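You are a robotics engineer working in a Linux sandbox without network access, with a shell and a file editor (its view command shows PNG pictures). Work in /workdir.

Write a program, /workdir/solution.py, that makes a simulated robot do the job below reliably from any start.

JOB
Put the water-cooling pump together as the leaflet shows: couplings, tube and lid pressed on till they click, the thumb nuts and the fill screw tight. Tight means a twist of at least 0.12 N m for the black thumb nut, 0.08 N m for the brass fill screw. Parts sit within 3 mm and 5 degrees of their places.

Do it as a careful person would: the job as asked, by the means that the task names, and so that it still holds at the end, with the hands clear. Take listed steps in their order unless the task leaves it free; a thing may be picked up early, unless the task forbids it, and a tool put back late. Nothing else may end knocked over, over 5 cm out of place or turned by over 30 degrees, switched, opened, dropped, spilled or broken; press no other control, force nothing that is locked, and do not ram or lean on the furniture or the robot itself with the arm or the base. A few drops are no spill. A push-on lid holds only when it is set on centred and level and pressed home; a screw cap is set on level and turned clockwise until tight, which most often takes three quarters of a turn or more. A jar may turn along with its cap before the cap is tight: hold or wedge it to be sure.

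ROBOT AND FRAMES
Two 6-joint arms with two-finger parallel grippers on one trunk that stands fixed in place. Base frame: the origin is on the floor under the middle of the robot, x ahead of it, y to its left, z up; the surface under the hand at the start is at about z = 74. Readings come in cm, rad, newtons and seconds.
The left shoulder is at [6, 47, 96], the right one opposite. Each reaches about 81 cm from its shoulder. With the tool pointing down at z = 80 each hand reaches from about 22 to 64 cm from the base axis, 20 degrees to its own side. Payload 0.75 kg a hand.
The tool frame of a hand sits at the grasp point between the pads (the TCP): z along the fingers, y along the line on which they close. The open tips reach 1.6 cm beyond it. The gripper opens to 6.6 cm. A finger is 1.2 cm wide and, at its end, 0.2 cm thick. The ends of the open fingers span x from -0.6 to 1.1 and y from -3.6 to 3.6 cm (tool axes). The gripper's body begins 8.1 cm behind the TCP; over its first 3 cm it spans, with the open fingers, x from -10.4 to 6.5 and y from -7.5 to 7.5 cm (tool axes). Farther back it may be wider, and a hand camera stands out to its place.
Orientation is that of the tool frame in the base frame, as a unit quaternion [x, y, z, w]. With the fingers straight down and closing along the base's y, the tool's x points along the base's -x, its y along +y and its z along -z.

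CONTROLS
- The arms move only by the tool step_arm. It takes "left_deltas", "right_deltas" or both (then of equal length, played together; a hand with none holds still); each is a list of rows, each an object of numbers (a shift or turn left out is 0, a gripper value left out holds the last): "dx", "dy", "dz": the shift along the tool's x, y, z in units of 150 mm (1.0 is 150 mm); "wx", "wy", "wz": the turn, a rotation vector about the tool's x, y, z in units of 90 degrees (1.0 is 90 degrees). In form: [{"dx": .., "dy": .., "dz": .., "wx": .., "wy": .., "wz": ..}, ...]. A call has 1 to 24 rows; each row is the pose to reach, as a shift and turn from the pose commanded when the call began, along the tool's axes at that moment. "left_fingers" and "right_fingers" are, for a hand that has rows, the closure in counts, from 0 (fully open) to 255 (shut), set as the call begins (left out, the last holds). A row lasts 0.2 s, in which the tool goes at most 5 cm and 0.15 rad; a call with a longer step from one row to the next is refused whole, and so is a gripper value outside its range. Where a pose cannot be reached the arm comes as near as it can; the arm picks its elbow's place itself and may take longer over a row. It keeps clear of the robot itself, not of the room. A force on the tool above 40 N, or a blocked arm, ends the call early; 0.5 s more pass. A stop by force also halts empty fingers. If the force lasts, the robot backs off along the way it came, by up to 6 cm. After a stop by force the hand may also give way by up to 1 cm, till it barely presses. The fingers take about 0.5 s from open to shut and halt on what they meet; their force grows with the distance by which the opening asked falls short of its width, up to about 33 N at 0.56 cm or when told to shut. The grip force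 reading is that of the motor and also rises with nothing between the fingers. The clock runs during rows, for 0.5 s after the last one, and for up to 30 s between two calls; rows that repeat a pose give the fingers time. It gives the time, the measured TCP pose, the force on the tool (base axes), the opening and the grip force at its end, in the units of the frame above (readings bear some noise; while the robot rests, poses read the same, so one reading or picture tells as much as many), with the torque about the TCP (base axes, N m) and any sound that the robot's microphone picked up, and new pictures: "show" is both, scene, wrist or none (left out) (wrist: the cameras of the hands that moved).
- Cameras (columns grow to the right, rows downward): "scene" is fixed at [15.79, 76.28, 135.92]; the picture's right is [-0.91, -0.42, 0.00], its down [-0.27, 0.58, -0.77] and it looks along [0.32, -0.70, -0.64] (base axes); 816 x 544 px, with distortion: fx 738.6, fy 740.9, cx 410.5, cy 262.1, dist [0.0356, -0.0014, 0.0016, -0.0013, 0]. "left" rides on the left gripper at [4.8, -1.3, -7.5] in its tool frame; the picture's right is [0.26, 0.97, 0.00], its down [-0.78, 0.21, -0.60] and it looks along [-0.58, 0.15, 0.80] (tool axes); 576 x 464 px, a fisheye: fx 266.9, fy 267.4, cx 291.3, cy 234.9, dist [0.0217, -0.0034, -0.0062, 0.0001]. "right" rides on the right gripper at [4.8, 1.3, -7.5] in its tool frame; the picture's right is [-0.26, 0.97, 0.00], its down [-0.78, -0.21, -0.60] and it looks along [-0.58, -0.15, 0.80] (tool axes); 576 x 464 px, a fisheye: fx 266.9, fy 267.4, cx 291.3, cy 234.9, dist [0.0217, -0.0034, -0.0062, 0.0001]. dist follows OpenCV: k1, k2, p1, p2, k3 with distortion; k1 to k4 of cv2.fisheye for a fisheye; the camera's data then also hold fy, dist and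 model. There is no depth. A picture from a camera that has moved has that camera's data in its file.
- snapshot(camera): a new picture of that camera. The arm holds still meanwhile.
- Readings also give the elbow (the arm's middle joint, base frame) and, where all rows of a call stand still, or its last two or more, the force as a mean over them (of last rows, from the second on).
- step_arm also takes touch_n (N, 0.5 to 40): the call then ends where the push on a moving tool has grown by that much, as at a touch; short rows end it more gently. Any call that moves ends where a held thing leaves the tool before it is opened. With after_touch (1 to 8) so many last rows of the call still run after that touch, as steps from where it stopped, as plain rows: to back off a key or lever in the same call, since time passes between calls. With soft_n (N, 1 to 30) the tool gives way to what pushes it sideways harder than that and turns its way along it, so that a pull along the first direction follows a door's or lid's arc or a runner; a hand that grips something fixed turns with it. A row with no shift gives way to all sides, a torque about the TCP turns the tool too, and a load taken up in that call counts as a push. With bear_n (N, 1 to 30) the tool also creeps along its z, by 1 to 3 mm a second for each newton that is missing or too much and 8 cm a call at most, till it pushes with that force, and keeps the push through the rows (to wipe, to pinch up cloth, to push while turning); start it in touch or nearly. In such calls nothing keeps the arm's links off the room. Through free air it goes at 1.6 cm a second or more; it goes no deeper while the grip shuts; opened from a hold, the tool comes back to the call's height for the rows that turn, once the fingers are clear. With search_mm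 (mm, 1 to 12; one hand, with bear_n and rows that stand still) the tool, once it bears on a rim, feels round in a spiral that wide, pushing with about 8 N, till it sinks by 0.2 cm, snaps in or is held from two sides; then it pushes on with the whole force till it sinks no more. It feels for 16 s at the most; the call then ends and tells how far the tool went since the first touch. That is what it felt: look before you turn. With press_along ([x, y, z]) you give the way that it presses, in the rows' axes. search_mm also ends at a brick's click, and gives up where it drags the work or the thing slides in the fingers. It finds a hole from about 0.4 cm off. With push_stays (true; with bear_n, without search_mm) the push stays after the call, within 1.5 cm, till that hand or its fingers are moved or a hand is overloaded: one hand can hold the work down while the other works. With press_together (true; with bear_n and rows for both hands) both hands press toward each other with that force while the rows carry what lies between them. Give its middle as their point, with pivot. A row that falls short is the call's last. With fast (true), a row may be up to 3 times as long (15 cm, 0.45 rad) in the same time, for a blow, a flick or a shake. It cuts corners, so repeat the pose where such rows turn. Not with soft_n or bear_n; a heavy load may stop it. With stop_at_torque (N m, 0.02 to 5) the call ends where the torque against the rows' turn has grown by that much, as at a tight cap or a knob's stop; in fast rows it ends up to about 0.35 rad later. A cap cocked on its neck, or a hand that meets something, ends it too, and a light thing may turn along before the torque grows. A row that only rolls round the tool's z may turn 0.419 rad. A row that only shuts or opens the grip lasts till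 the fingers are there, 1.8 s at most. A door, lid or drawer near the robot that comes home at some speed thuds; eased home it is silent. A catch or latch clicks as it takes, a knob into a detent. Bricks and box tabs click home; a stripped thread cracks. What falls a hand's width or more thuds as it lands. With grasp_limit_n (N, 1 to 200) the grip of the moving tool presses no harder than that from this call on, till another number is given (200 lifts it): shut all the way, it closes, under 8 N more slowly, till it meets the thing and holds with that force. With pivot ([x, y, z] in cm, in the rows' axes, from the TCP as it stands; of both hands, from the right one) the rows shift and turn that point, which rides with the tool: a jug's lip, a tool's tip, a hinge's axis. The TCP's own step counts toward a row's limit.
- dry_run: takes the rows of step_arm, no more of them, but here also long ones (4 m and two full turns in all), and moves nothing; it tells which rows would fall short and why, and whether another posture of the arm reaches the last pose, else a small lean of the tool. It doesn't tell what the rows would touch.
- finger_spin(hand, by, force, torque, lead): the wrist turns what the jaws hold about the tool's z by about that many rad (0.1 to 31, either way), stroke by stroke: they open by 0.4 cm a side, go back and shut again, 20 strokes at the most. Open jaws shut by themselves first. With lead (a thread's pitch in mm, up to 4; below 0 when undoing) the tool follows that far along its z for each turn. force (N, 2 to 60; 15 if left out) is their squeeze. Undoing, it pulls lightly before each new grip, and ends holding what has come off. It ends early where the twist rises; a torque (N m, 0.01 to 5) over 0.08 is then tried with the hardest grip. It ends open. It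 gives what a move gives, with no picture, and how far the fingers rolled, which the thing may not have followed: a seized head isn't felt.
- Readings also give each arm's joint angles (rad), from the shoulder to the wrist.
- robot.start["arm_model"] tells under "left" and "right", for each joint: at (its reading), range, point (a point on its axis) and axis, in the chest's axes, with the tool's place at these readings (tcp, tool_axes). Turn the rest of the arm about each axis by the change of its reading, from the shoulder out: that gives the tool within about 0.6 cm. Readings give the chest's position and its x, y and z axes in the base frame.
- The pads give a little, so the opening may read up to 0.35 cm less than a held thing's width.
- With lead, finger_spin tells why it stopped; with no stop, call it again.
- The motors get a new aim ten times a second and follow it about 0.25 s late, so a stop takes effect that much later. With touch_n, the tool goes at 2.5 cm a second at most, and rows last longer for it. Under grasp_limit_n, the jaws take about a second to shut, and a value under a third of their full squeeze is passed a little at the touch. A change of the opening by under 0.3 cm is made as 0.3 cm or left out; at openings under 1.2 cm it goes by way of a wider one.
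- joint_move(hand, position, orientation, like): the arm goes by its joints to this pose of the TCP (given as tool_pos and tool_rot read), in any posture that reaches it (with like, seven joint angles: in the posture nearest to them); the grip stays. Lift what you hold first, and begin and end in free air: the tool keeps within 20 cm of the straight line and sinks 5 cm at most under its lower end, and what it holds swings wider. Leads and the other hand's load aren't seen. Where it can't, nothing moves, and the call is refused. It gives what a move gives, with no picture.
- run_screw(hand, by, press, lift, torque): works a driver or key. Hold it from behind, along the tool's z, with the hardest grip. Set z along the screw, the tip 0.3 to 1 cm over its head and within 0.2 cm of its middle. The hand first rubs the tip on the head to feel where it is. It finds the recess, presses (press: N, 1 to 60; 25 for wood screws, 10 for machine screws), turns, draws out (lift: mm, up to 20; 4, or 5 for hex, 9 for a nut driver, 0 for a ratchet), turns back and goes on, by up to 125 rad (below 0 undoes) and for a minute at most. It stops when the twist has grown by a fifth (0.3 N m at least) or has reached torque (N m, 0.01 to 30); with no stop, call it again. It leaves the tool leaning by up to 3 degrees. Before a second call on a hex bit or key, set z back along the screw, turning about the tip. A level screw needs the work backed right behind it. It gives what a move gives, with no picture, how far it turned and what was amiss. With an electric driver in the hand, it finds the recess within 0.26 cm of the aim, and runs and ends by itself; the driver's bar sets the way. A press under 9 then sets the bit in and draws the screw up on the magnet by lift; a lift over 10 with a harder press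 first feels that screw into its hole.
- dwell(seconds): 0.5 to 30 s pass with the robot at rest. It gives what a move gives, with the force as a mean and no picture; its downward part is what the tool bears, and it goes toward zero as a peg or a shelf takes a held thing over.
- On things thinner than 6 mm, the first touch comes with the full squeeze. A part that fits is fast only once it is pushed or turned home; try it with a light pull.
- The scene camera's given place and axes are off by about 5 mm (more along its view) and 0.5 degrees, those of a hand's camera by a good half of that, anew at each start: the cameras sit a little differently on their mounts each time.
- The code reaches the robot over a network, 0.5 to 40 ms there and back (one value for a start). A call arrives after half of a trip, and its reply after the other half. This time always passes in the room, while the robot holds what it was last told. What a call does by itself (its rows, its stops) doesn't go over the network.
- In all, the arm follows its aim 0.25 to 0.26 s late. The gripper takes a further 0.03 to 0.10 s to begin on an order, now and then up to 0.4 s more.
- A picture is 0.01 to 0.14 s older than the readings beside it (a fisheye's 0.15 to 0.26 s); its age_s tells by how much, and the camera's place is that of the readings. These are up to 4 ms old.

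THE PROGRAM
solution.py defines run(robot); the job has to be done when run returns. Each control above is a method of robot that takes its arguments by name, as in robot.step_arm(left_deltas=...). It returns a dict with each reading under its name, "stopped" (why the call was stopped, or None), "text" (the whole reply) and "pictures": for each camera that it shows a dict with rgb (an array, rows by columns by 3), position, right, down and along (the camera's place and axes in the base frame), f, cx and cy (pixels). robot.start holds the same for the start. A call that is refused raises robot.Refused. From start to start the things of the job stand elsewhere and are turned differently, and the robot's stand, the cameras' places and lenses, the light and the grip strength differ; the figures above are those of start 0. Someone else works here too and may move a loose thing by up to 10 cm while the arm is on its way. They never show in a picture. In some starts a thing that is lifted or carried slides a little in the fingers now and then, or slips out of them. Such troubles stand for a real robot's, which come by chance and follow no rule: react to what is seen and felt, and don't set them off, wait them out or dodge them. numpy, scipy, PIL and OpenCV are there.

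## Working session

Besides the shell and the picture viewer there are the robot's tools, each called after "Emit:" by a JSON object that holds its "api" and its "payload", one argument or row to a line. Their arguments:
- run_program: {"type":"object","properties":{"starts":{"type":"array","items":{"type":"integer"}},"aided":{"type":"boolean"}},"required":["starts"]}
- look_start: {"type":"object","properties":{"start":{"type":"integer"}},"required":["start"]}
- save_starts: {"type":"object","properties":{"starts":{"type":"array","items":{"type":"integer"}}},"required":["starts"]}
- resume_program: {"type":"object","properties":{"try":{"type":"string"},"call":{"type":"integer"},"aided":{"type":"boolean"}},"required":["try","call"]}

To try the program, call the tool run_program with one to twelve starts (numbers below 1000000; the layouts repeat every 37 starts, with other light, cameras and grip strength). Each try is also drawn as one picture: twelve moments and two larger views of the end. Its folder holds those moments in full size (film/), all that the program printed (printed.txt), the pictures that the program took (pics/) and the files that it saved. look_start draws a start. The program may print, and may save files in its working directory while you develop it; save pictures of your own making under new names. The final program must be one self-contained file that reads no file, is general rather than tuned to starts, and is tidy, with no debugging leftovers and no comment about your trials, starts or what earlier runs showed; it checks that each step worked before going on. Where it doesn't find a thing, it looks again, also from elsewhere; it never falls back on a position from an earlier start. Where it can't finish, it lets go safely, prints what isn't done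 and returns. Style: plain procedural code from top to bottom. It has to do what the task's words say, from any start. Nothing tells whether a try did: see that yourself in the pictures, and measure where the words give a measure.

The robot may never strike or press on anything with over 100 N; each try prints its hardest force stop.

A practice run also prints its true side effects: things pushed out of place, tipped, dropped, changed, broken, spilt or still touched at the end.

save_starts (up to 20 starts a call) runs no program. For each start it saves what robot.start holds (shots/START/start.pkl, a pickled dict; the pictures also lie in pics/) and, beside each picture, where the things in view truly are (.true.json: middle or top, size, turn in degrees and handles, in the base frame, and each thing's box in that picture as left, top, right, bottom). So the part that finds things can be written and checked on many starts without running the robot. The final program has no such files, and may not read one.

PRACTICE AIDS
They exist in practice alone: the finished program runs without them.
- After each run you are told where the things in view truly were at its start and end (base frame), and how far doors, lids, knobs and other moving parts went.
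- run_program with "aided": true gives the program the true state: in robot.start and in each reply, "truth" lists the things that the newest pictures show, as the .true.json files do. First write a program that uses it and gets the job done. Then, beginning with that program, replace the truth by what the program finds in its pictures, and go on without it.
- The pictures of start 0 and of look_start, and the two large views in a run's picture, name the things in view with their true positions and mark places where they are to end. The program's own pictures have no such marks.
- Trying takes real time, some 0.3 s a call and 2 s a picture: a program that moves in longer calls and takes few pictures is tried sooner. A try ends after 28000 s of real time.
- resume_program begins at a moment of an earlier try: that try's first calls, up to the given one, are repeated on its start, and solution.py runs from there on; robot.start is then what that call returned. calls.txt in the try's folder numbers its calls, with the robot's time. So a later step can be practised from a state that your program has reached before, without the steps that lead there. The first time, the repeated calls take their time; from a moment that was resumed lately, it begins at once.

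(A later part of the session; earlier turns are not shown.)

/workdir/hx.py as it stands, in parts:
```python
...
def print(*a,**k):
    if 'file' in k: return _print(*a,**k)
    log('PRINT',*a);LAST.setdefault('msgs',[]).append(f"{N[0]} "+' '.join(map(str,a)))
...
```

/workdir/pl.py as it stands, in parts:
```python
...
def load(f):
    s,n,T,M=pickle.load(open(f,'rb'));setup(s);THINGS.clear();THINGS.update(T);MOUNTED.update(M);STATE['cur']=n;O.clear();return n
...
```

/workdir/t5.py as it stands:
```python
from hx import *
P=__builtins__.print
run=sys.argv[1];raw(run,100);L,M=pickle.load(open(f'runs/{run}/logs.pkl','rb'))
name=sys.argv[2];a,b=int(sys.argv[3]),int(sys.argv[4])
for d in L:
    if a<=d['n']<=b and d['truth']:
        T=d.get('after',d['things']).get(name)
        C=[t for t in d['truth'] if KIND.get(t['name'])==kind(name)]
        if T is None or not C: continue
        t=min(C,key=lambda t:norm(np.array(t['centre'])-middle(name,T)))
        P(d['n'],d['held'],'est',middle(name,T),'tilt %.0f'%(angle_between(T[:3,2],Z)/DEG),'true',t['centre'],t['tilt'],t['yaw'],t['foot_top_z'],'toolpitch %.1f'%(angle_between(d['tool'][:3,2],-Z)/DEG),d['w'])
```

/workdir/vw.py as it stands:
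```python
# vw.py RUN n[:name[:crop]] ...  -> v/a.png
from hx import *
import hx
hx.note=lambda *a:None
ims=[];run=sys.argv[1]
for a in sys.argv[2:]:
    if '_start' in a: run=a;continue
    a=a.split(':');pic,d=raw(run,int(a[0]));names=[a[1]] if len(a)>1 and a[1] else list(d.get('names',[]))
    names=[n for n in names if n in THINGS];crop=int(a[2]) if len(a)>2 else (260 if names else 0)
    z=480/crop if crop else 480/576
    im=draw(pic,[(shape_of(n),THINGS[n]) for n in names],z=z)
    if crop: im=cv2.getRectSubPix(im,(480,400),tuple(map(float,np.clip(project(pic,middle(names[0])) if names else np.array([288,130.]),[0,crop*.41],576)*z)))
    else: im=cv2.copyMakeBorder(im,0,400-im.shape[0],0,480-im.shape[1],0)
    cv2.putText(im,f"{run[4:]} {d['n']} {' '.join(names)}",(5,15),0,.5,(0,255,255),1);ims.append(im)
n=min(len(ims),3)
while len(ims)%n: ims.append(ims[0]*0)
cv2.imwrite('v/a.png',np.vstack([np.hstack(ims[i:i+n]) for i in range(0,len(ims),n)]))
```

Emit:
{"api": "run_program", "payload": {
  "starts": [13,14,16,17],
  "aided": true
}}

```text
start 13: the program ran to its end; ended at 1166 s after 748 calls; force stops 1, the hardest at 227 N; side effects: none; picture: runs/047_start13/film.png
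truly, at the start (base frame, cm): pump body middle [48.3, 13.3, 77.4], turned 73.0 degrees; orange impeller middle [62.4, 14.4, 75.1], turned 41.0 degrees; red seal ring middle [31.9, 35.0, 75.5], turned -111.0 degrees; white pump top middle [49.9, 41.3, 75.6], turned -3.0 degrees; blue strainer middle [29.5, 6.8, 76.8], turned 148.0 degrees; black thumb nut middle [65.9, 6.9, 74.7], turned -27.0 degrees; black thumb nut middle [37.1, 9.6, 74.7], turned -117.0 degrees; black thumb nut middle [57.1, -18.3, 74.7], turned 172.0 degrees; black thumb nut middle [27.4, -2.9, 74.7], turned 150.0 degrees; chrome hose coupling middle [32.2, 16.9, 74.9], turned 151.0 degrees; chrome hose coupling middle [54.6, -4.9, 74.9], turned 100.0 degrees; clear reservoir tube middle [42.8, 30.6, 76.3], turned -152.0 degrees; black reservoir lid middle [34.5, -6.5, 75.0], turned -110.0 degrees; brass fill screw middle [59.1, 1.2, 75.0], turned 178.0 degrees; fitting holder middle [41.6, -8.0, 74.7], turned -90.0 degrees; seal holder middle [31.9, 35.0, 74.9], turned -111.0 degrees
truly, at the end (base frame, cm): pump body middle [44.4, 13.0, 77.4], turned -16.0 degrees; orange impeller middle [62.4, 14.4, 75.1], turned 41.0 degrees; red seal ring middle [31.9, 35.0, 75.5], turned -111.0 degrees; white pump top middle [44.4, 12.9, 79.6], turned -16.0 degrees; blue strainer middle [27.2, 9.6, 74.8], turned -141.0 degrees; black thumb nut middle [65.9, 6.9, 74.7], turned -27.0 degrees; black thumb nut middle [50.8, 13.1, 80.9], turned -19.0 degrees; black thumb nut middle [57.1, -18.3, 74.7], turned 172.0 degrees; black thumb nut middle [27.4, -2.9, 74.7], turned 150.0 degrees; chrome hose coupling middle [32.2, 16.9, 74.9], turned 151.0 degrees; chrome hose coupling middle [54.6, -4.9,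 74.9], turned 100.0 degrees; clear reservoir tube middle [42.7, 13.4, 84.7], turned 85.0 degrees; black reservoir lid middle [42.7, 13.4, 89.5], turned -177.0 degrees; brass fill screw middle [42.7, 13.4, 90.9], turned 62.0 degrees; seal holder middle [31.9, 35.0, 74.9], turned -111.0 degrees; key switch middle [39.7, -44.1, 75.5], turned -90.0 degrees
 255))})
    ~~~~^^^^^^^^^^^^^^^^^^^^^^^^^^^^^^^^^^^^^^^^^^^^^^^^^^^^^^^^^^^^^^^^^^^^^^^^^^^^^^^^^^^^^^^^^^^^^^^^^
  File "/workdir/src/e_move.py", line 59, in play
    raise Mishap(reply["stopped"] or "a pose is out of reach")
hx.Mishap: stopped in row 1 (left hand): the force on the tool passed its limit at 227 N (the readings are from after the stop); the commanded pose is now the measured one

5 mounted; 2 mishaps

start 14: the program ran to its end; ended at 915 s after 570 calls; force stops 0; side effects: none; picture: runs/047_start14/film.png
truly, at the start (base frame, cm): pump body middle [48.8, -2.6, 77.4], turned -178.0 degrees; orange impeller middle [43.2, 28.5, 75.1], turned -62.0 degrees; red seal ring middle [26.0, 18.1, 75.5], turned -69.0 degrees; white pump top middle [43.1, 12.1, 75.6], turned -41.0 degrees; blue strainer middle [24.6, -21.4, 76.8], turned 178.0 degrees; black thumb nut middle [32.7, -39.6, 74.7], turned -122.0 degrees; black thumb nut middle [25.2, 3.6, 74.7], turned 1.0 degrees; black thumb nut middle [31.7, -33.8, 74.7], turned -11.0 degrees; black thumb nut middle [35.1, -9.6, 74.7], turned -52.0 degrees; chrome hose coupling middle [27.3, -4.6, 74.9], turned 84.0 degrees; chrome hose coupling middle [44.9, -33.0, 74.9], turned -29.0 degrees; clear reservoir tube middle [24.1, -31.7, 76.3], turned 148.0 degrees; black reservoir lid middle [27.4, -15.2, 75.0], turned 142.0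 degrees; brass fill screw middle [36.3, -4.2, 75.0], turned -106.0 degrees; fitting holder middle [36.6, -23.0, 74.7], turned -90.0 degrees; seal holder middle [26.0, 18.1, 74.9], turned -69.0 degrees
truly, at the end (base frame, cm): pump body middle [31.0, -2.8, 77.4], turned -148.0 degrees; orange impeller middle [43.2, 28.5, 75.1], turned -62.0 degrees; red seal ring middle [26.0, 18.1, 75.5], turned -69.0 degrees; white pump top middle [30.9, -2.8, 79.6], turned -148.0 degrees; blue strainer middle [24.6, -21.4, 76.8], turned 178.0 degrees; black thumb nut middle [32.7, -39.6, 74.7], turned -122.0 degrees; black thumb nut middle [25.2, 3.6, 74.7], turned 1.0 degrees; black thumb nut middle [31.7, -33.8, 74.7], turned -11.0 degrees; black thumb nut middle [26.8, -7.6, 80.9], turned 60.0 degrees; chrome hose coupling middle [44.9, -15.5, 75.7], turned -52.0 degrees; chrome hose coupling middle [44.9, -33.0, 74.9], turned -29.0 degrees; clear reservoir tube middle [32.4, -1.8, 84.7], turned -58.0 degrees; black reservoir lid middle [32.4, -1.8, 89.5], turned -92.0 degrees; brass fill screw middle [32.4, -1.8, 90.8], turned 88.0 degrees; key switch middle [34.7, -51.9, 75.5], turned -90.0 degrees; key switch middle [38.5, -51.9, 75.5], turned -90.0 degrees
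5 mounted; 0 mishaps

start 16: the program ran to its end; ended at 1028 s after 635 calls; force stops 0; side effects: none; picture: runs/047_start16/film.png
truly, at the start (base frame, cm): pump body middle [50.4, -0.5, 77.4], turned 25.0 degrees; orange impeller middle [58.4, 22.8, 75.1], turned -113.0 degrees; red seal ring middle [26.5, 20.8, 75.5], turned -87.0 degrees; white pump top middle [43.7, 17.1, 75.6], turned -166.0 degrees; blue strainer middle [23.9, -0.7, 76.8], turned -19.0 degrees; black thumb nut middle [26.0, -18.9, 74.7], turned -70.0 degrees; black thumb nut middle [48.3, -11.2, 74.7], turned -148.0 degrees; black thumb nut middle [24.0, -31.5, 74.7], turned -145.0 degrees; black thumb nut middle [29.2, -23.8, 74.7], turned 104.0 degrees; chrome hose coupling middle [45.0, -29.6, 74.9], turned -31.0 degrees; chrome hose coupling middle [33.7, -9.7, 74.9], turned -159.0 degrees; clear reservoir tube middle [33.2, 0.0, 76.3], turned 66.0 degrees; black reservoir lid middle [48.0, -18.2, 75.0], turned -178.0 degrees; brass fill screw middle [56.0, -29.2, 75.0], turned -162.0 degrees; fitting holder middle [36.6, -23.0, 74.7], turned -90.0 degrees; seal holder middle [26.5, 20.8, 74.9], turned -87.0 degrees
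truly, at the end (base frame, cm): pump body middle [34.8, -5.2, 77.4], turned 42.0 degrees; orange impeller middle [58.4, 22.8, 75.1], turned -113.0 degrees; red seal ring middle [26.5, 20.8, 75.5], turned -87.0 degrees; white pump top middle [34.8, -5.2, 79.6], turned 41.0 degrees; blue strainer middle [23.9, -0.7, 76.8], turned -19.0 degrees; black thumb nut middle [26.0, -18.9, 74.7], turned -70.0 degrees; black thumb nut middle [48.3, -11.2, 74.7], turned -148.0 degrees; black thumb nut middle [24.0, -31.5, 74.7], turned -145.0 degrees; black thumb nut middle [38.1, 0.3, 80.9], turned -84.0 degrees; chrome hose coupling middle [45.0, -29.6, 74.9], turned -31.0 degrees; chrome hose coupling middle [50.9, -34.3, 75.7], turned -104.0 degrees; clear reservoir tube middle [33.4, -6.4, 84.7], turned 33.0 degrees; black reservoir lid middle [33.4, -6.4, 89.5], turned -156.0 degrees; brass fill screw middle [33.4, -6.4, 90.8], turned 111.0 degrees; key switch middle [34.7, -51.9, 75.5], turned -90.0 degrees; key switch middle [38.5, -51.9, 75.5], turned -90.0 degrees
5 mounted; 2 mishaps

start 17: the program ran to its end; ended at 815 s after 527 calls; force stops 0; side effects: none; picture: runs/047_start17/film.png
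truly, at the start (base frame, cm): pump body middle [29.6, -8.6, 77.4], turned 0.0 degrees; orange impeller middle [26.9, 5.8, 75.1], turned -77.0 degrees; red seal ring middle [31.0, 15.1, 75.5], turned -125.0 degrees; white pump top middle [49.9, 17.7, 75.6], turned 104.0 degrees; blue strainer middle [43.0, -22.3, 76.8], turned -129.0 degrees; black thumb nut middle [24.6, -35.9, 74.7], turned -118.0 degrees; black thumb nut middle [32.7, -17.8, 74.7], turned -71.0 degrees; black thumb nut middle [24.2, -18.7, 74.7], turned -118.0 degrees; black thumb nut middle [57.9, -34.5, 74.7], turned 152.0 degrees; chrome hose coupling middle [55.6, -12.0, 74.9], turned -168.0 degrees; chrome hose coupling middle [61.1, -39.7, 74.9], turned 9.0 degrees; clear reservoir tube middle [46.3, 0.1, 76.3], turned 102.0 degrees; black reservoir lid middle [57.2, -18.5, 75.0], turned -170.0 degrees; brass fill screw middle [29.0, -32.6, 75.0], turned -62.0 degrees; seal holder middle [31.0, 15.1, 74.9], turned -125.0 degrees; fitting holder middle [36.6, -33.0, 74.7], turned -90.0 degrees
truly, at the end (base frame, cm): pump body middle [32.5, -5.5, 77.4], turned -5.0 degrees; orange impeller middle [26.9, 5.8, 75.1], turned -77.0 degrees; red seal ring middle [31.0, 15.1, 75.5], turned -125.0 degrees; white pump top middle [32.4, -5.6, 79.6], turned -5.0 degrees; blue strainer middle [43.0, -22.3, 76.8], turned -129.0 degrees; black thumb nut middle [24.6, -35.9, 74.7], turned -118.0 degrees; black thumb nut middle [38.7, -4.1, 80.9], turned 97.0 degrees; black thumb nut middle [24.2, -18.7, 74.7], turned -118.0 degrees; black thumb nut middle [57.9, -34.5, 74.7], turned 152.0 degrees; chrome hose coupling middle [55.6, -12.0, 74.9], turned -168.0 degrees; chrome hose coupling middle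 [61.1, -39.7, 74.9], turned 9.0 degrees; clear reservoir tube middle [30.6, -5.4, 84.7], turned -142.0 degrees; black reservoir lid middle [30.6, -5.4, 89.5], turned -142.0 degrees; brass fill screw middle [30.6, -5.4, 90.8], turned 179.0 degrees; fitting holder middle [36.6, -33.0, 74.7], turned -90.0 degrees; key switch middle [34.7, -61.9, 75.5], turned -90.0 degrees
5 mounted; 0 mishaps
```

```bash
cd /workdir && grep -n -v "  push\|seen \|landmark\| grip \| pump 0\| rival\|flipped\|lined" runs/047_start13/log.txt | cut -c1-230 | tail -150
```

```text
7:  44 leaflet 0.83 [69.5 19.  74. ]
62:  44 ===== top t 101.2 cpu 33.05
63:  45 pump left 0 [45. 22. 74.] ['tube'] 5.31
64:  46 relay tube left [41.96 32.58 76.57] -34 0 [59. 30. 74.]
65:  52 check tube 0.79 243 [ 0.04 -0.83  0.15 -0.02 -0.01 -0.01]
66:  56 took tube 4.37 4.55
70:  65 down tube [ 1.01 -0.59  1.16 -0.02 -0.03 -0.  ]
71:  74 check tube 0.38 274 [ 0.01  0.08  0.04  0.   -0.    0.01]
72:  74 PRINT top: the tube is not where it was
73:  76 ===== top t 190.8 cpu 37.29
74:  77 pump left 0 [45. 22. 74.] [] 4.51
75:  80 check body 0.93 642 [ 0.05 -0.15  0.07 -0.    0.   -0.01]
76:  83 took body 5.57 5.55
77:  85 slid [-0.72 -0.22 -0.86  0.    0.02 -0.01] [ 9.2 -7.4 -7.3]
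78:  92 check body 0.9 636 [-0.02 -0.57 -0.02 -0.    0.   -0.04]
79:  93 bring top left [49.88 41.62 76.1 ]
80:  96 check top 0.87 318 [ 0.08  0.21  0.   -0.   -0.   -0.  ]
81: 101 took top 5.54 5.55
89: 116 sunk top [0.08 0.03 1.79] TRUE [0.09 0.03 1.65] tilt 1 yaw 0 ERR [ 0.01  0.   -0.14] left
90: 118 sunk top [ 0.04 -0.02  0.11] TRUE [ 0.09  0.03 -0.05] tilt 1 yaw 0 ERR [ 0.05 -0.05 -0.16] left
91: 121 released top [-0.  0. -0.] TRUE [ 0.06  0.13 -0.05] tilt 0 yaw 0 ERR [ 0.06 -0.13 -0.05] left
93: 126 left top [0.05 0.07 0.01] 0.84 0.81 [-0.01  0.01  1.  ] TRUE [ 0.06  0.13 -0.05] tilt 0 yaw 0 ERR [ 0.01 -0.06 -0.06] left
94: 126 ===== nut 1 t 265.0 cpu 41.34
95: 127 bring nut 1 left [37.14  9.68 75.85]
96: 131 check nut 1 0.9 61 [ 0.32 -0.19  0.03 -0.   -0.    0.  ]
97: 138 took nut 1 1.4 1.55
107: 153 sunk nut 1 [0.02 0.01 0.44] TRUE [ 0.02 -0.01  0.46] tilt 0 yaw -6 ERR [-0.01  0.    0.02] left
108: 155 pulled [-0.27  0.03 -0.02] [ 7.7 -3.4 -6.5]
109: 157 threaded nut 1 [0.08 0.33 0.37] True TRUE [-0.01  0.08  0.36] tilt 0 yaw 30 ERR [-0.23 -0.13  0.  ] left
110: 160 released nut 1 [-0.  0. -0.] TRUE [-0.01  0.08  0.36] tilt 0 yaw 30 ERR [0.09 0.01 0.36] left
113: 173 stroke nut 1 [ 0.   -0.    0.39] 1.55 4.09 1 1.4 TRUE [-0.    0.06  0.36] tilt 0 yaw -199 ERR [-0.    0.06 -0.03] left
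115: 180 stroke nut 1 [ 0.   -0.    0.34] 1.64 0.54 0 1.4 TRUE [ 0.02 -0.04  0.26] tilt 0 yaw -228 ERR [-0.04 -0.03 -0.08] left
117: 188 stroke nut 1 [ 0.   -0.    0.34] 2.54 5.66 0 1.4 TRUE [0.   0.05 0.26] tilt 0 yaw -198 ERR [ 0.04  0.01 -0.08] left
119: 198 stroke nut 1 [-0.    0.    0.27] 3.44 5.65 0 1.4 TRUE [0.01 0.04 0.16] tilt 0 yaw -154 ERR [ 0.03  0.02 -0.11] left
121: 208 stroke nut 1 [-0.  -0.   0.2] 4.33 5.64 0 1.4 TRUE [0.02 0.03 0.06] tilt 0 yaw -109 ERR [ 0.03  0.03 -0.14] left
123: 218 stroke nut 1 [-0.    0.    0.13] 4.42 0.51 1 1.4 TRUE [ 0.05 -0.07  0.06] tilt 0 yaw -132 ERR [ 0.01  0.08 -0.07] left
125: 227 stroke nut 1 [-0.   -0.    0.12] 4.5 0.55 0 1.4 TRUE [ 0.06 -0.08  0.06] tilt 0 yaw -163 ERR [ 0.06  0.08 -0.06] left
127: 237 stroke nut 1 [ 0.   -0.    0.12] 5.4 5.65 0 1.37 TRUE [0.04 0.02 0.06] tilt 0 yaw -111 ERR [ 0.02  0.04 -0.06] left
129: 247 stroke nut 1 [-0.   -0.    0.05] 5.72 1.99 1 1.37 TRUE [ 0.04  0.02 -0.04] tilt 0 yaw -219 ERR [ 0.   -0.04 -0.09] left
131: 256 stroke nut 1 [-0.    0.    0.02] 5.81 0.54 0 1.4 TRUE [ 0.04  0.02 -0.04] tilt 0 yaw -250 ERR [-0.02 -0.04 -0.06] left
133: 265 stroke nut 1 [-0.   -0.    0.02] 5.93 0.76 1 1.4 TRUE [ 0.04  0.02 -0.04] tilt 0 yaw 66 ERR [-0.04 -0.01 -0.06] left
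135: 274 stroke nut 1 [ 0.   -0.    0.01] 5.99 0.39 2 1.4 TRUE [-0.06 -0.   -0.04] tilt 0 yaw 44 ERR [ 0.06  0.02 -0.05] left
137: 283 stroke nut 1 [-0.  0.  0.] 6.03 0.25 3 1.4 TRUE [ 0.04  0.02 -0.04] tilt 0 yaw 31 ERR [-0.04  0.01 -0.04] left
139: 292 stroke nut 1 [-0.  0.  0.] 6.11 0.53 3 1.4 TRUE [ 0.04  0.02 -0.04] tilt 0 yaw 0 ERR [-0.03  0.03 -0.04] left
141: 301 stroke nut 1 [-0. -0. -0.] 6.13 0.11 4 1.4 TRUE [ 0.05 -0.07 -0.04] tilt 0 yaw -5 ERR [-0.07 -0.04 -0.04] left
142: 304 ===== tube t 520.1 cpu 44.96
157: 326 bring tube left [58.25 30.88 77.5 ]
158: 329 check tube 0.51 264 [-0.02  0.13 -0.   -0.01 -0.01  0.02]
159: 335 took tube 4.7 4.55
173: 349 sunk tube [-0.03 -0.    0.24] TRUE [-0.14 -0.11  0.27] tilt 1 yaw 100 ERR [-0.15 -0.01  0.03] left
185: 361   > ['heard: snap']
187: 363 clicked tube [-0.01  0.04 -0.16] True TRUE [ 0.03  0.04 -0.03] tilt 0 yaw 101 ERR [0.02 0.03 0.13] left
188: 366 released tube [-0.  0.  0.] TRUE [ 0.03  0.04 -0.03] tilt 0 yaw 101 ERR [ 0.05 -0.01 -0.03] left
189: 367 ===== lid t 631.1 cpu 54.19
190: 368 relay lid right [34.78 -6.02 76.6 ] 0 0 [33.  2. 74.]
191: 374 check lid 0.91 154 [ 0.09  0.01  0.04  0.   -0.    0.  ]
192: 377 took lid 4.76 4.85
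195: 384 down lid [ 0.05 -0.03  0.08 -0.   -0.    0.  ]
196: 391 check lid 0.91 154 [-0.02 -0.01  0.03  0.   -0.   -0.  ]
197: 392 bring lid left [33.2   1.66 76.63]
198: 398 check lid 0.83 154 [ 0.05 -0.11  0.02  0.    0.   -0.04]
199: 404 took lid 4.68 4.85
215: 430 sunk lid [ 0.02 -0.1   0.58] TRUE [-0.04 -0.08  0.5 ] tilt 0 yaw -161 ERR [ 0.01  0.07 -0.08] left
237: 459   > ['heard: snap']
239: 461 clicked lid [ 0.33  0.59 -1.38] True TRUE [0.03 0.04 0.  ] tilt 0 yaw -160 ERR [0.62 0.04 1.38] left
240: 464 released lid [-0.  0.  0.] TRUE [0.03 0.04 0.  ] tilt 0 yaw -160 ERR [-0.05 -0.01 -0.  ] left
241: 465 ===== screw t 766.7 cpu 56.09
242: 466 relay screw left [58.86  1.7  76.6 ] 35 0 [49. 38. 74.]
243: 469 check screw 0.36 82 [ 0.79 -0.44  0.13 -0.   -0.    0.38]
244: 469 PRINT screw: the screw is not where it was
245: 471 ===== screw t 776.8 cpu 56.33
248: 482 relay screw left [58.65  1.64 76.5 ] 48 0 [49. 38. 74.]
249: 485 check screw 0.25 84 [2.3  0.01 0.04 0.   0.   0.06]
250: 485 PRINT screw: the screw is not where it was
251: 487 ===== screw t 807.0 cpu 56.98
255: 496 relay screw right [58.95  0.95 76.5 ] 48 0 [37.  8. 74.]
256: 502 check screw 0.61 94 [ 0.15 -0.05  0.13  0.   -0.    0.09]
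257: 508 took screw 2.04 2.1
262: 515 down screw [ 0.27  0.12  0.1   0.   -0.   -0.01]
263: 522 check screw 0.76 94 [-0.06 -0.17  0.06  0.   -0.   -0.05]
264: 523 bring screw left [37.3   7.75 76.66]
265: 530 check screw 0.88 59 [ 0.01 -0.11  0.04  0.    0.    0.01]
266: 536 took screw 2.02 2.1
283: 554 sunk screw [-0.05 -0.02  0.87] TRUE [-0.04 -0.08  0.74] tilt 0 yaw -47 ERR [-0.04  0.05 -0.13] left
284: 556 pulled [-0.19 -0.01  0.01] [-4.7  2.5 -6.9]
285: 558 threaded screw [-0.26  0.11  0.78] True TRUE [-0.07 -0.02  0.64] tilt 0 yaw -15 ERR [-0.12  0.2  -0.13] left
286: 561 released screw [-0.  0. -0.] TRUE [-0.07 -0.02  0.64] tilt 0 yaw -15 ERR [-0.03 -0.08  0.64] left
288: 569 stroke screw [ 0.  -0.   0.6] 1.8 5.65 0 2.02 TRUE [-0.03 -0.21  0.54] tilt 1 yaw 22 ERR [-0.21 -0.02 -0.06] left
290: 578 stroke screw [-0.   -0.    0.46] 2.6 5.02 1 2.04 TRUE [-0.   -0.02  0.34] tilt 0 yaw 96 ERR [-0.01 -0.01 -0.12] left
292: 587 stroke screw [-0.    0.    0.34] 2.69 0.55 0 2.04 TRUE [-0.   -0.05  0.34] tilt 0 yaw 67 ERR [-0.05 -0.01 -0.  ] left
294: 597 stroke screw [0.   0.   0.33] 2.89 1.28 1 2.02 TRUE [-0.04  0.04  0.34] tilt 0 yaw -6 ERR [-0.05 -0.03  0.01] left
296: 606 stroke screw [ 0.  -0.   0.3] 2.98 0.55 0 2.02 TRUE [0.02 0.17 0.34] tilt 1 yaw -36 ERR [-0.12 -0.13  0.04] left
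298: 616 stroke screw [0.   0.   0.28] 3.14 1.0 1 2.04 TRUE [-0.04  0.04  0.34] tilt 0 yaw -93 ERR [-0.04 -0.04  0.06] left
300: 625 stroke screw [-0.    0.    0.26] 3.23 0.54 0 2.04 TRUE [-0.02  0.27  0.34] tilt 1 yaw -124 ERR [-0.16 -0.22  0.08] left
302: 635 stroke screw [0.   0.   0.25] 4.11 5.55 1 2.04 TRUE [-0.13  0.01  0.14] tilt 0 yaw -78 ERR [ 0.02 -0.13 -0.11] left
304: 645 stroke screw [-0.    0.    0.11] 4.17 0.38 2 2.02 TRUE [-0.04  0.04  0.14] tilt 0 yaw -100 ERR [-0.01 -0.06  0.03] left
306: 654 stroke screw [ 0.  -0.   0.1] 4.26 0.54 0 2.02 TRUE [-0.07  0.14  0.14] tilt 0 yaw -132 ERR [-0.07 -0.14  0.04] left
308: 663 stroke screw [0.   0.   0.09] 4.39 0.82 1 2.02 TRUE [0.02 0.17 0.14] tilt 0 yaw -179 ERR [-0.1  -0.14  0.05] left
310: 672 stroke screw [-0.    0.    0.07] 4.47 0.54 0 2.02 TRUE [-0.04  0.04  0.14] tilt 0 yaw -209 ERR [-0.05  0.02  0.07] left
312: 681 stroke screw [-0.    0.    0.06] 4.62 0.95 1 2.02 TRUE [-0.04  0.04  0.14] tilt 0 yaw 97 ERR [-0.01  0.06  0.08] left
314: 690 stroke screw [-0.    0.    0.03] 4.71 0.54 1 2.02 TRUE [-0.   -0.05  0.14] tilt 0 yaw 66 ERR [ 0.02 -0.05  0.11] left
316: 699 stroke screw [0.   0.   0.02] 4.8 0.54 1 2.02 TRUE [-0.02 -0.27  0.14] tilt 1 yaw 34 ERR [-0.02 -0.27  0.12] left
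318: 708 stroke screw [0.   0.   0.01] 4.84 0.25 2 2.02 TRUE [-0.06 -0.18  0.14] tilt 1 yaw 20 ERR [-0.02 -0.19  0.13] left
320: 717 stroke screw [ 0. -0.  0.] 4.88 0.25 3 2.02 TRUE [-0.06 -0.18  0.14] tilt 1 yaw 8 ERR [-0.06 -0.18  0.14] left
322: 726 stroke screw [-0.  0.  0.] 4.89 0.06 4 2.02 TRUE [-0.04  0.08  0.04] tilt 0 yaw 7 ERR [0.08 0.03 0.04] left
324: 736 stroke screw [-0. -0.  0.] EXTRA (np.float64(0.5344930076883325), False) 0.01 0.48 32.7 2.02 TRUE [-0.04  0.08  0.04] tilt 0 yaw 7 ERR [ 0.08 -0.01  0.04] left
326: 746 stroke screw [ 0.  0. -0.] EXTRA (np.float64(0.5294733980937819), False) -0.04 0.36 33.0 2.04 TRUE [-0.04  0.04  0.14] tilt 0 yaw 7 ERR [0.03 0.05 0.14] left
327: 748   > ['stopped in row 1 (left hand): the force on the tool passed its limit at 227 N (the readings are from after the stop); the commanded pose is now the measured one']
328: 748 CRASH Traceback (most recent call last):
329:  File "/workdir/hx.py", line 77, in main
330:    else: run(robot)
331:          ~~~^^^^^^^
332:  File "/workdir/src/i_job.py", line 439, in run
333:    finish()
334:    ~~~~~~^^
335:  File "solution.py", line 18, in finish
336:    seen('stroke',name,'EXTRA',t,r0[hand+'_moment'][2],r[hand+'_moment'][2],r0[hand+'_finger_force'],arm['width']);release(hand,3.6)
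337:                                                                                                                   ~~~~~~~^^^^^^^^^^
338:  File "/workdir/src/h_handle.py", line 250, in release
339:    open_to(hand, width)
340:    ~~~~~~~^^^^^^^^^^^^^
341:  File "/workdir/src/h_handle.py", line 5, in open_to
342:    play(hand, [ARM[hand]["aim"]] * 2, **{hand + "_fingers": int(np.clip(38.2 * (6.6 - width), 0, 255))})
343:    ~~~~^^^^^^^^^^^^^^^^^^^^^^^^^^^^^^^^^^^^^^^^^^^^^^^^^^^^^^^^^^^^^^^^^^^^^^^^^^^^^^^^^^^^^^^^^^^^^^^^^
344:  File "/workdir/src/e_move.py", line 59, in play
345:    raise Mishap(reply["stopped"] or "a pose is out of reach")
346:hx.Mishap: stopped in row 1 (left hand): the force on the tool passed its limit at 227 N (the readings are from after the stop); the commanded pose is now the measured one
347:
348: 748 END t 1165.7 cpu 63.53
```

```bash
cd /workdir && tail -25 runs/047_start13/calls.txt | cut -c1-400; python3 - <<'E'
import pickle,numpy as np
np.set_printoptions(suppress=True,precision=3,linewidth=200)
L,M=pickle.load(open('/workdir/runs/047_start13/logs.pkl','rb'))
for m in M[-26:]: print(m)
E
for s in 14 16 17; do grep -h "stroke\|pulled\|PRINT\|clicked\|heard\|>" runs/047_start$s/log.txt | cut -c1-150 | sed 's/\[[^]]*\] //; s/ERR.*//' ; echo; done
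```

```text
724 1141.3 s step_arm
725 1142.2 s step_arm
726 1142.2 s snapshot
727 1143.0 s step_arm
728 1143.9 s step_arm
729 1145.6 s step_arm
730 1146.1 s snapshot
731 1148.0 s step_arm
732 1149.3 s step_arm
733 1150.7 s step_arm
734 1152.0 s step_arm
735 1153.5 s step_arm
736 1153.5 s snapshot
737 1154.2 s step_arm
738 1155.4 s step_arm
739 1156.9 s step_arm
740 1157.4 s snapshot
741 1158.9 s step_arm
742 1160.2 s step_arm
743 1161.5 s step_arm
744 1162.9 s step_arm
745 1164.4 s step_arm
746 1164.4 s snapshot
747 1165.1 s step_arm
748 1165.7 s step_arm
(716, 'left', array([-0.638,  0.386,  1.501, -0.017,  1.234,  1.941]), array([ 4. , -1.7,  1.2]), 2.02, None)
(718, 'left', array([-0.638,  0.386,  1.502, -0.018,  1.235,  1.94 ]), array([ 2.8, -2. , -1.9]), 2.02, None)
(719, 'left', array([-0.639,  0.384,  1.505, -0.017,  1.224,  1.939]), array([ 9.2, -6.8,  0.7]), 3.61, None)
(721, 'left', array([-0.641,  0.386,  1.504, -0.012,  1.223,  1.933]), array([ 5.6, -3.5,  4.1]), 3.61, None)
(722, 'left', array([-0.639,  0.387,  1.502, -0.016,  1.226,  1.934]), array([-2.6,  1.9,  3.3]), 3.61, None)
(723, 'left', array([-0.64 ,  0.388,  1.5  , -0.016,  1.227,  1.933]), array([ 3.8, -1.3,  8. ]), 3.64, None)
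(724, 'left', array([-0.636,  0.387,  1.502, -0.015,  1.231,  1.932]), array([ 2.6, -1.1,  8.8]), 2.02, None)
(725, 'left', array([-0.636,  0.387,  1.501, -0.018,  1.239,  1.987]), array([ 4.3, -1.9,  2.6]), 2.02, None)
(727, 'left', array([-0.636,  0.387,  1.501, -0.018,  1.239,  1.986]), array([ 3.9, -2. ,  0.8]), 2.02, None)
(728, 'left', array([-0.636,  0.386,  1.503, -0.015,  1.231,  1.984]), array([10.2, -6. ,  1.4]), 3.64, None)
(729, 'left', array([-0.637,  0.359,  1.475, -0.014,  1.277,  1.979]), array([ 4.1, -3.9,  0. ]), 3.61, None)
(731, 'left', array([-0.64 ,  0.385,  1.506, -0.02 ,  1.227,  1.969]), array([-0.7,  0.5,  4.2]), 3.64, None)
(732, 'left', array([-0.642,  0.385,  1.507, -0.015,  1.226,  1.966]), array([ 1.3, -0.5,  7.7]), 3.67, None)
(733, 'left', array([-0.642,  0.383,  1.509, -0.016,  1.224,  1.971]), array([-3.8,  4.1,  6.2]), 3.64, None)
(734, 'left', array([-0.639,  0.384,  1.507, -0.014,  1.231,  1.971]), array([-4.1,  3.4,  7.6]), 2.02, None)
(735, 'left', array([-0.635,  0.383,  1.508, -0.014,  1.229,  2.505]), array([0.5, 1.2, 8.4]), 2.02, None)
(737, 'left', array([-0.635,  0.383,  1.507, -0.014,  1.229,  2.506]), array([ 1.3, -1. ,  6.3]), 2.02, None)
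(738, 'left', array([-0.634,  0.383,  1.508, -0.01 ,  1.226,  2.507]), array([ 2.3, -1.1,  6. ]), 3.61, None)
(739, 'left', array([-0.624,  0.382,  1.509, -0.012,  1.234,  0.526]), array([-3.2,  4. ,  2.2]), 3.61, None)
(741, 'left', array([-0.623,  0.396,  1.484, -0.012,  1.249,  0.519]), array([-5.7,  6. , 13.2]), 3.64, None)
(742, 'left', array([-0.623,  0.395,  1.487, -0.014,  1.247,  0.523]), array([-9. ,  9.1, 14. ]), 3.67, None)
(743, 'left', array([-0.622,  0.395,  1.487, -0.016,  1.245,  0.528]), array([-10.7,  12.9,  17.7]), 3.64, None)
(744, 'left', array([-0.626,  0.396,  1.486, -0.018,  1.239,  0.525]), array([-6.3,  7.1, 19.2]), 2.04, None)
(745, 'left', array([-0.633,  0.399,  1.484, -0.028,  1.238,  1.055]), array([-12.2,   9. ,  15.1]), 2.04, None)
(747, 'left', array([-0.633,  0.399,  1.483, -0.028,  1.239,  1.057]), array([-8. ,  8.8, 14.3]), 2.04, None)
(748, 'left', array([-0.64 ,  0.37 ,  1.472, -0.044,  1.285,  1.063]), array([ 7.4, -5.7, -1.2]), 3.67, None)
 206 pulled [ 2.9  5.8 -5.5]
 219 stroke nut 1 1.8 5.65 0 1.46 TRUE [0.02 0.04 0.26] tilt 0 yaw 282 
 227 stroke nut 1 2.7 5.66 0 1.5 TRUE [0.02 0.04 0.26] tilt 0 yaw 320 
 235 stroke nut 1 3.6 5.65 0 1.5 TRUE [0.02 0.04 0.16] tilt 0 yaw -4 
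 243 stroke nut 1 4.5 5.65 0 1.46 TRUE [-0.04 -0.04  0.06] tilt 0 yaw 29 
 251 stroke nut 1 5.4 5.65 0 1.46 TRUE [ 0.02  0.04 -0.04] tilt 0 yaw 65 
 261 stroke nut 1 6.0 3.78 1 1.43 TRUE [ 0.02  0.04 -0.04] tilt 0 yaw 216 
 269 stroke nut 1 6.04 0.29 2 1.5 TRUE [ 0.02  0.04 -0.04] tilt 0 yaw 210 
 276 stroke nut 1 6.13 0.54 2 1.46 TRUE [ 0.02  0.04 -0.04] tilt 0 yaw 208 
 284 stroke nut 1 6.17 0.26 3 1.46 TRUE [ 0.02  0.04 -0.04] tilt 0 yaw 208 
 292 stroke nut 1 6.26 0.53 3 1.46 TRUE [ 0.02  0.04 -0.04] tilt 0 yaw 208 
 300 stroke nut 1 6.34 0.54 3 1.5 TRUE [ 0.02  0.04 -0.04] tilt 0 yaw 208 
 366   > ['heard: snap']
 368 clicked tube True TRUE [ 0.02 -0.1  -0.03] tilt 0 yaw 90 
 416   > ['heard: snap']
 418 clicked lid True TRUE [ 0.08 -0.02  0.  ] tilt 0 yaw 56 
 452 pulled [ 1.8  3.4 -3.2]
 463 stroke screw 1.79 5.65 0 2.04 TRUE [ 0.02 -0.1   0.54] tilt 0 yaw 270 
 472 stroke screw 2.69 5.65 0 2.04 TRUE [ 0.08 -0.02  0.34] tilt 0 yaw 306 
 482 stroke screw 3.59 5.66 0 2.04 TRUE [ 0.08 -0.02  0.24] tilt 0 yaw -19 
 490 stroke screw 4.49 5.65 0 2.04 TRUE [ 0.08 -0.02  0.14] tilt 0 yaw 19 
 500 stroke screw 4.79 1.9 0 2.01 TRUE [ 0.08 -0.05  0.04] tilt 0 yaw 271 
 509 stroke screw 4.86 0.42 1 2.01 TRUE [ 0.08 -0.05  0.04] tilt 0 yaw 247 
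 517 stroke screw 4.89 0.22 2 2.01 TRUE [ 0.08 -0.05  0.04] tilt 0 yaw 237 
 524 stroke screw 4.9 0.06 3 2.04 TRUE [ 0.08 -0.05  0.04] tilt 0 yaw 240 
 532 stroke screw 4.92 0.12 4 2.04 TRUE [ 0.08 -0.05  0.04] tilt 0 yaw 240 
 541 stroke screw EXTRA (np.float64(0.52402313508629), False) -0.12 0.48 30.9 2.04 TRUE [ 0.08 -0.05  0.04] tilt 0 yaw 236 
 550 stroke screw EXTRA (np.float64(0.5343286176940497), False) -0.03 0.45 30.6 2.04 TRUE [ 0.08 -0.05  0.04] tilt 0 yaw 236 
 558 stroke screw EXTRA (np.float64(0.5259264541015062), False) -0.05 0.47 31.0 2.04 TRUE [ 0.08 -0.05  0.04] tilt 0 yaw 236 
 565 stroke screw EXTRA (np.float64(0.5325839103811871), False) 0.01 0.51 31.0 2.01 TRUE [ 0.08 -0.11  0.04] tilt 0 yaw 236 
 570 PRINT The pump is assembled.

 131 PRINT top: the top is not where it was
 240 pulled [-1.7  0.2 -5.9]
 253 stroke nut 1 1.8 5.65 0 1.45 TRUE [ 0.01 -0.06  0.26] tilt 0 yaw -41 
 263 stroke nut 1 2.7 5.65 0 1.49 TRUE [-0.07  0.01  0.26] tilt 0 yaw -3 
 271 stroke nut 1 3.6 5.64 0 1.49 TRUE [-0.    0.09  0.16] tilt 0 yaw 34 
 281 stroke nut 1 4.5 5.65 0 1.49 TRUE [ 0.03 -0.02  0.06] tilt 0 yaw 69 
 291 stroke nut 1 5.4 5.65 0 1.45 TRUE [ 0.03 -0.02 -0.04] tilt 0 yaw 105 
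 301 stroke nut 1 6.0 3.78 1 1.45 TRUE [ 0.03 -0.02 -0.04] tilt 0 yaw -110 
 308 stroke nut 1 6.04 0.24 2 1.39 TRUE [-0.04  0.05 -0.04] tilt 0 yaw -119 
 316 stroke nut 1 6.05 0.09 3 1.45 TRUE [ 0.03 -0.02 -0.04] tilt 0 yaw -119 
 325 stroke nut 1 6.14 0.54 3 1.49 TRUE [ 0.03  0.12 -0.04] tilt 0 yaw -119 
 333 stroke nut 1 6.19 0.31 4 1.39 TRUE [ 0.03 -0.02 -0.04] tilt 0 yaw -125 
 398 PRINT tube: the tube has slid in the fingers
 439   > ['heard: snap']
 441 clicked tube True TRUE [-0.04  0.05 -0.03] tilt 0 yaw -8 
 489   > ['heard: snap']
 491 clicked lid True TRUE [-0.04  0.05  0.  ] tilt 0 yaw -198 
 518 pulled [ -7.5 -11.9  -7.1]
 531 stroke screw 1.83 5.65 0 2.01 TRUE [-0.04  0.    0.44] tilt 0 yaw 78 
 539 stroke screw 2.73 5.65 0 2.05 TRUE [-0.04  0.11  0.34] tilt 0 yaw 115 
 548 stroke screw 3.62 5.65 0 2.05 TRUE [-0.04  0.08  0.24] tilt 0 yaw -208 
 556 stroke screw 4.53 5.66 0 2.05 TRUE [-0.04  0.05  0.14] tilt 0 yaw -170 
 564 stroke screw 4.79 1.66 0 2.01 TRUE [-0.04  0.05  0.04] tilt 0 yaw 95 
 572 stroke screw 4.85 0.39 1 2.01 TRUE [-0.04  0.05  0.04] tilt 0 yaw 73 
 580 stroke screw 4.87 0.12 2 2.01 TRUE [-0.04  0.05  0.04] tilt 0 yaw 71 
 589 stroke screw 4.88 0.06 3 2.01 TRUE [-0.04  0.05  0.04] tilt 0 yaw 70 
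 596 stroke screw 4.89 0.04 4 2.01 TRUE [-0.04  0.05  0.04] tilt 0 yaw 70 
 606 stroke screw EXTRA (np.float64(0.5301100839117169), False) -0.06 0.48 32.6 2.01 TRUE [-0.04  0.05  0.04] tilt 0 yaw 69 
 614 stroke screw EXTRA (np.float64(0.5258676850793613), False) -0.01 0.49 32.7 2.01 TRUE [-0.04  0.05  0.04] tilt 0 yaw 69 
 623 stroke screw EXTRA (np.float64(0.5293398670325594), False) -0.09 0.48 32.7 2.01 TRUE [-0.04  0.05  0.04] tilt 0 yaw 69 
 630 stroke screw EXTRA (np.float64(0.526269318314995), False) -0.1 0.5 32.9 2.01 TRUE [-0.04  0.05  0.04] tilt 0 yaw 69 
 635 PRINT The pump is assembled.

 161 pulled [-3.  -3.8 -4.6]
 173 stroke nut 1 1.8 5.65 0 1.44 TRUE [-0.03  0.09  0.26] tilt 0 yaw -181 
 182 stroke nut 1 2.7 5.65 0 1.47 TRUE [-0.07 -0.01  0.26] tilt 0 yaw -142 
 192 stroke nut 1 3.6 5.64 0 1.5 TRUE [-0.    0.1   0.16] tilt 0 yaw -104 
 201 stroke nut 1 4.5 5.66 0 1.5 TRUE [0.07 0.01 0.06] tilt 0 yaw -67 
 209 stroke nut 1 5.4 5.65 0 1.47 TRUE [ 0.01  0.02 -0.04] tilt 0 yaw -31 
 217 stroke nut 1 6.0 3.79 1 1.44 TRUE [-0.02  0.03 -0.04] tilt 0 yaw 113 
 226 stroke nut 1 6.04 0.27 2 1.44 TRUE [-0.02  0.03 -0.04] tilt 0 yaw 103 
 235 stroke nut 1 6.13 0.54 2 1.47 TRUE [-0.01 -0.07 -0.04] tilt 0 yaw 102 
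 244 stroke nut 1 6.19 0.39 3 1.47 TRUE [-0.02  0.03 -0.04] tilt 0 yaw 102 
 251 stroke nut 1 6.27 0.53 3 1.44 TRUE [-0.02  0.03 -0.04] tilt 0 yaw 102 
 259 stroke nut 1 6.32 0.28 4 1.47 TRUE [-0.02  0.03 -0.04] tilt 0 yaw 102 
 329   > ['heard: snap']
 331 clicked tube True TRUE [-0.   -0.03 -0.03] tilt 0 yaw -138 
 380   > ['heard: snap']
 382 clicked lid True TRUE [-0.   -0.03  0.  ] tilt 0 yaw -138 
 413 pulled [ 0.7  0.7 -5.4]
 426 stroke screw 1.79 5.65 0 2.06 TRUE [-0.1  -0.07  0.54] tilt 0 yaw -159 
 435 stroke screw 2.69 5.65 0 2.03 TRUE [-0.1  -0.07  0.34] tilt 0 yaw -122 
 443 stroke screw 3.59 5.66 0 2.03 TRUE [-0.1  -0.07  0.24] tilt 0 yaw -86 
 451 stroke screw 4.49 5.66 0 1.99 TRUE [-0.1  -0.07  0.14] tilt 0 yaw -51 
 459 stroke screw 4.79 1.9 0 2.03 TRUE [-0.1  -0.07  0.04] tilt 0 yaw -160 
 468 stroke screw 4.82 0.2 1 1.99 TRUE [-0.1  -0.07  0.04] tilt 0 yaw -173 
 475 stroke screw 4.84 0.09 2 2.06 TRUE [-0.1  -0.07  0.04] tilt 0 yaw -172 
 483 stroke screw 4.85 0.1 3 2.06 TRUE [-0.1  -0.07  0.04] tilt 0 yaw -172 
 490 stroke screw 4.91 0.34 4 1.99 TRUE [-0.1  -0.07  0.04] tilt 0 yaw 185 
 498 stroke screw EXTRA (np.float64(0.5334998859584887), False) -0.02 0.33 33.1 1.99 TRUE [-0.1  -0.07  0.04] tilt 0 yaw 183 
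 506 stroke screw EXTRA (np.float64(0.5323263666232356), False) -0.01 0.29 33.2 1.99 TRUE [-0.1  -0.07  0.04] tilt 0 yaw 183 
 514 stroke screw EXTRA (np.float64(0.5356277347697468), False) -0.01 0.29 32.5 1.99 TRUE [-0.1  -0.07  0.04] tilt 0 yaw 183 
 522 stroke screw EXTRA (np.float64(0.5291569140440113), False) -0.01 0.31 32.9 1.99 TRUE [-0.1  -0.07  0.04] tilt 0 yaw 183 
 527 PRINT The pump is assembled.
```

```bash
cd /workdir && awk '$1>=540 && $2=="pump"' runs/047_start13/log.txt | cut -c1-100; python3 vw.py 047_start13 730:body:400 740:body:400 746:body:400 74:tube:400 469:screw:200 485:screw:200; python3 t5.py 047_start13 strainer 40 750 | awk 'NR%6==0'| cut -c1-120; python3 t5.py 047_start13 tube 40 80
```

```text
 543 pump 0.81 551 [-0.46 -0.05  0.    0.   -0.   -0.  ]
 546 pump 0.8 534 [ 0.05 -0.07  0.01 -0.    0.    0.  ]
 550 pump 0.78 511 [ 0.05 -0.04 -0.    0.    0.   -0.  ]
 552 pump 0.8 555 [-0.06  0.07 -0.   -0.    0.   -0.  ]
 563 pump 0.79 603 [-0.19 -0.    0.03 -0.   -0.   -0.03]
 573 pump 0.77 608 [-0.34 -0.19  0.   -0.   -0.   -0.06]
 581 pump 0.75 580 [-0.03 -0.18  0.02  0.01  0.    0.  ]
 591 pump 0.8 606 [ 0.06  0.24 -0.03 -0.   -0.   -0.03]
 600 pump 0.74 391 [ 0.17  0.24 -0.01 -0.    0.    0.01]
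 610 pump 0.8 561 [-0.08 -0.27  0.03  0.   -0.   -0.  ]
 619 pump 0.75 395 [ 0.06  0.21 -0.   -0.    0.    0.  ]
 629 pump 0.8 560 [-0.07 -0.22 -0.01  0.   -0.   -0.  ]
 639 pump 0.84 606 [-0.04  0.03  0.    0.   -0.   -0.  ]
 648 pump 0.75 565 [ 0.06  0.07  0.   -0.    0.    0.01]
 657 pump 0.75 403 [ 0.12  0.08 -0.   -0.   -0.   -0.  ]
 666 pump 0.77 444 [ 0.22  0.01 -0.04 -0.    0.    0.  ]
 675 pump 0.81 636 [ 0.09 -0.04 -0.    0.    0.    0.01]
 684 pump 0.82 591 [ 0.11 -0.19  0.02  0.    0.   -0.  ]
 693 pump 0.79 399 [-0.06 -0.11  0.02  0.    0.   -0.  ]
 702 pump 0.76 413 [ 0.03 -0.11 -0.02  0.   -0.   -0.01]
 711 pump 0.76 424 [-0.05 -0.02  0.02  0.   -0.   -0.  ]
 720 pump 0.78 438 [ 0.01 -0.07  0.03 -0.   -0.    0.02]
 730 pump 0.75 431 [-0.16  0.08 -0.03  0.    0.    0.  ]
 740 pump 0.81 585 [ 0.36  0.22  0.01 -0.    0.   -0.01]
92 None est [29.27  7.13 76.76] tilt 0 true [29.5, 6.8, 76.8] 0 148.0 [74.0, 79.6] toolpitch 0.8 6.58
126 None est [29.27  7.13 76.76] tilt 0 true [29.5, 6.8, 76.8] 0 148.0 [74.0, 79.6] toolpitch 0.8 6.61
165 None est [29.27  7.13 76.76] tilt 0 true [29.5, 6.8, 76.8] 0 148.0 [74.0, 79.6] toolpitch 0.2 3.08
212 None est [29.27  7.13 76.76] tilt 0 true [29.5, 6.8, 76.8] 0 148.0 [74.0, 79.6] toolpitch 0.3 3.11
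268 None est [29.27  7.13 76.76] tilt 0 true [29.5, 6.8, 76.8] 0 148.0 [74.0, 79.6] toolpitch 0.6 3.08
313 None est [29.27  7.13 76.76] tilt 0 true [29.5, 6.8, 76.8] 0 148.0 [74.0, 79.6] toolpitch 0.3 6.61
337 tube est [29.27  7.13 76.76] tilt 0 true [29.5, 6.8, 76.8] 0 148.0 [74.0, 79.6] toolpitch 0.3 4.7
382 lid est [29.27  7.13 76.76] tilt 0 true [29.5, 6.8, 76.8] 0 148.0 [74.0, 79.6] toolpitch 0.3 4.76
420 lid est [29.27  7.13 76.76] tilt 0 true [27.2, 9.6, 74.8] 90 -141.0 [73.8, 75.8] toolpitch 0.3 4.68
481 None est [29.27  7.13 76.76] tilt 0 true [27.2, 9.6, 74.8] 90 -141.0 [73.8, 75.8] toolpitch 0.1 6.47
510 screw est [29.27  7.13 76.76] tilt 0 true [27.2, 9.6, 74.8] 90 -141.0 [73.8, 75.8] toolpitch 46.7 2.04
546 screw est [29.27  7.13 76.76] tilt 0 true [27.2, 9.6, 74.8] 90 -141.0 [73.8, 75.8] toolpitch 1.9 2.02
591 None est [29.27  7.13 76.76] tilt 0 true [27.2, 9.6, 74.8] 90 -141.0 [73.8, 75.8] toolpitch 0.2 3.64
648 None est [29.27  7.13 76.76] tilt 0 true [27.2, 9.6, 74.8] 90 -141.0 [73.8, 75.8] toolpitch 1.0 3.61
702 None est [29.27  7.13 76.76] tilt 0 true [27.2, 9.6, 74.8] 90 -141.0 [73.8, 75.8] toolpitch 1.1 3.61
52 None est [42.92 30.19 76.49] tilt 91 true [42.8, 30.6, 76.3] 91 -152.0 [73.9, 78.8] toolpitch 33.9 6.61
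58 tube est [42.82 29.79 79.91] tilt 92 true [42.8, 30.2, 79.7] 92 -150.0 [77.1, 82.3] toolpitch 34.6 4.37
62 tube est [58.77 30.28 80.17] tilt 3 true [58.0, 30.5, 79.3] 5 40.0 [74.5, 84.0] toolpitch 57.3 4.31
74 None est [59.85 29.57 78.55] tilt 0 true [58.0, 30.6, 78.5] 0 39.0 [74.0, 83.0] toolpitch 61.8 6.58
```

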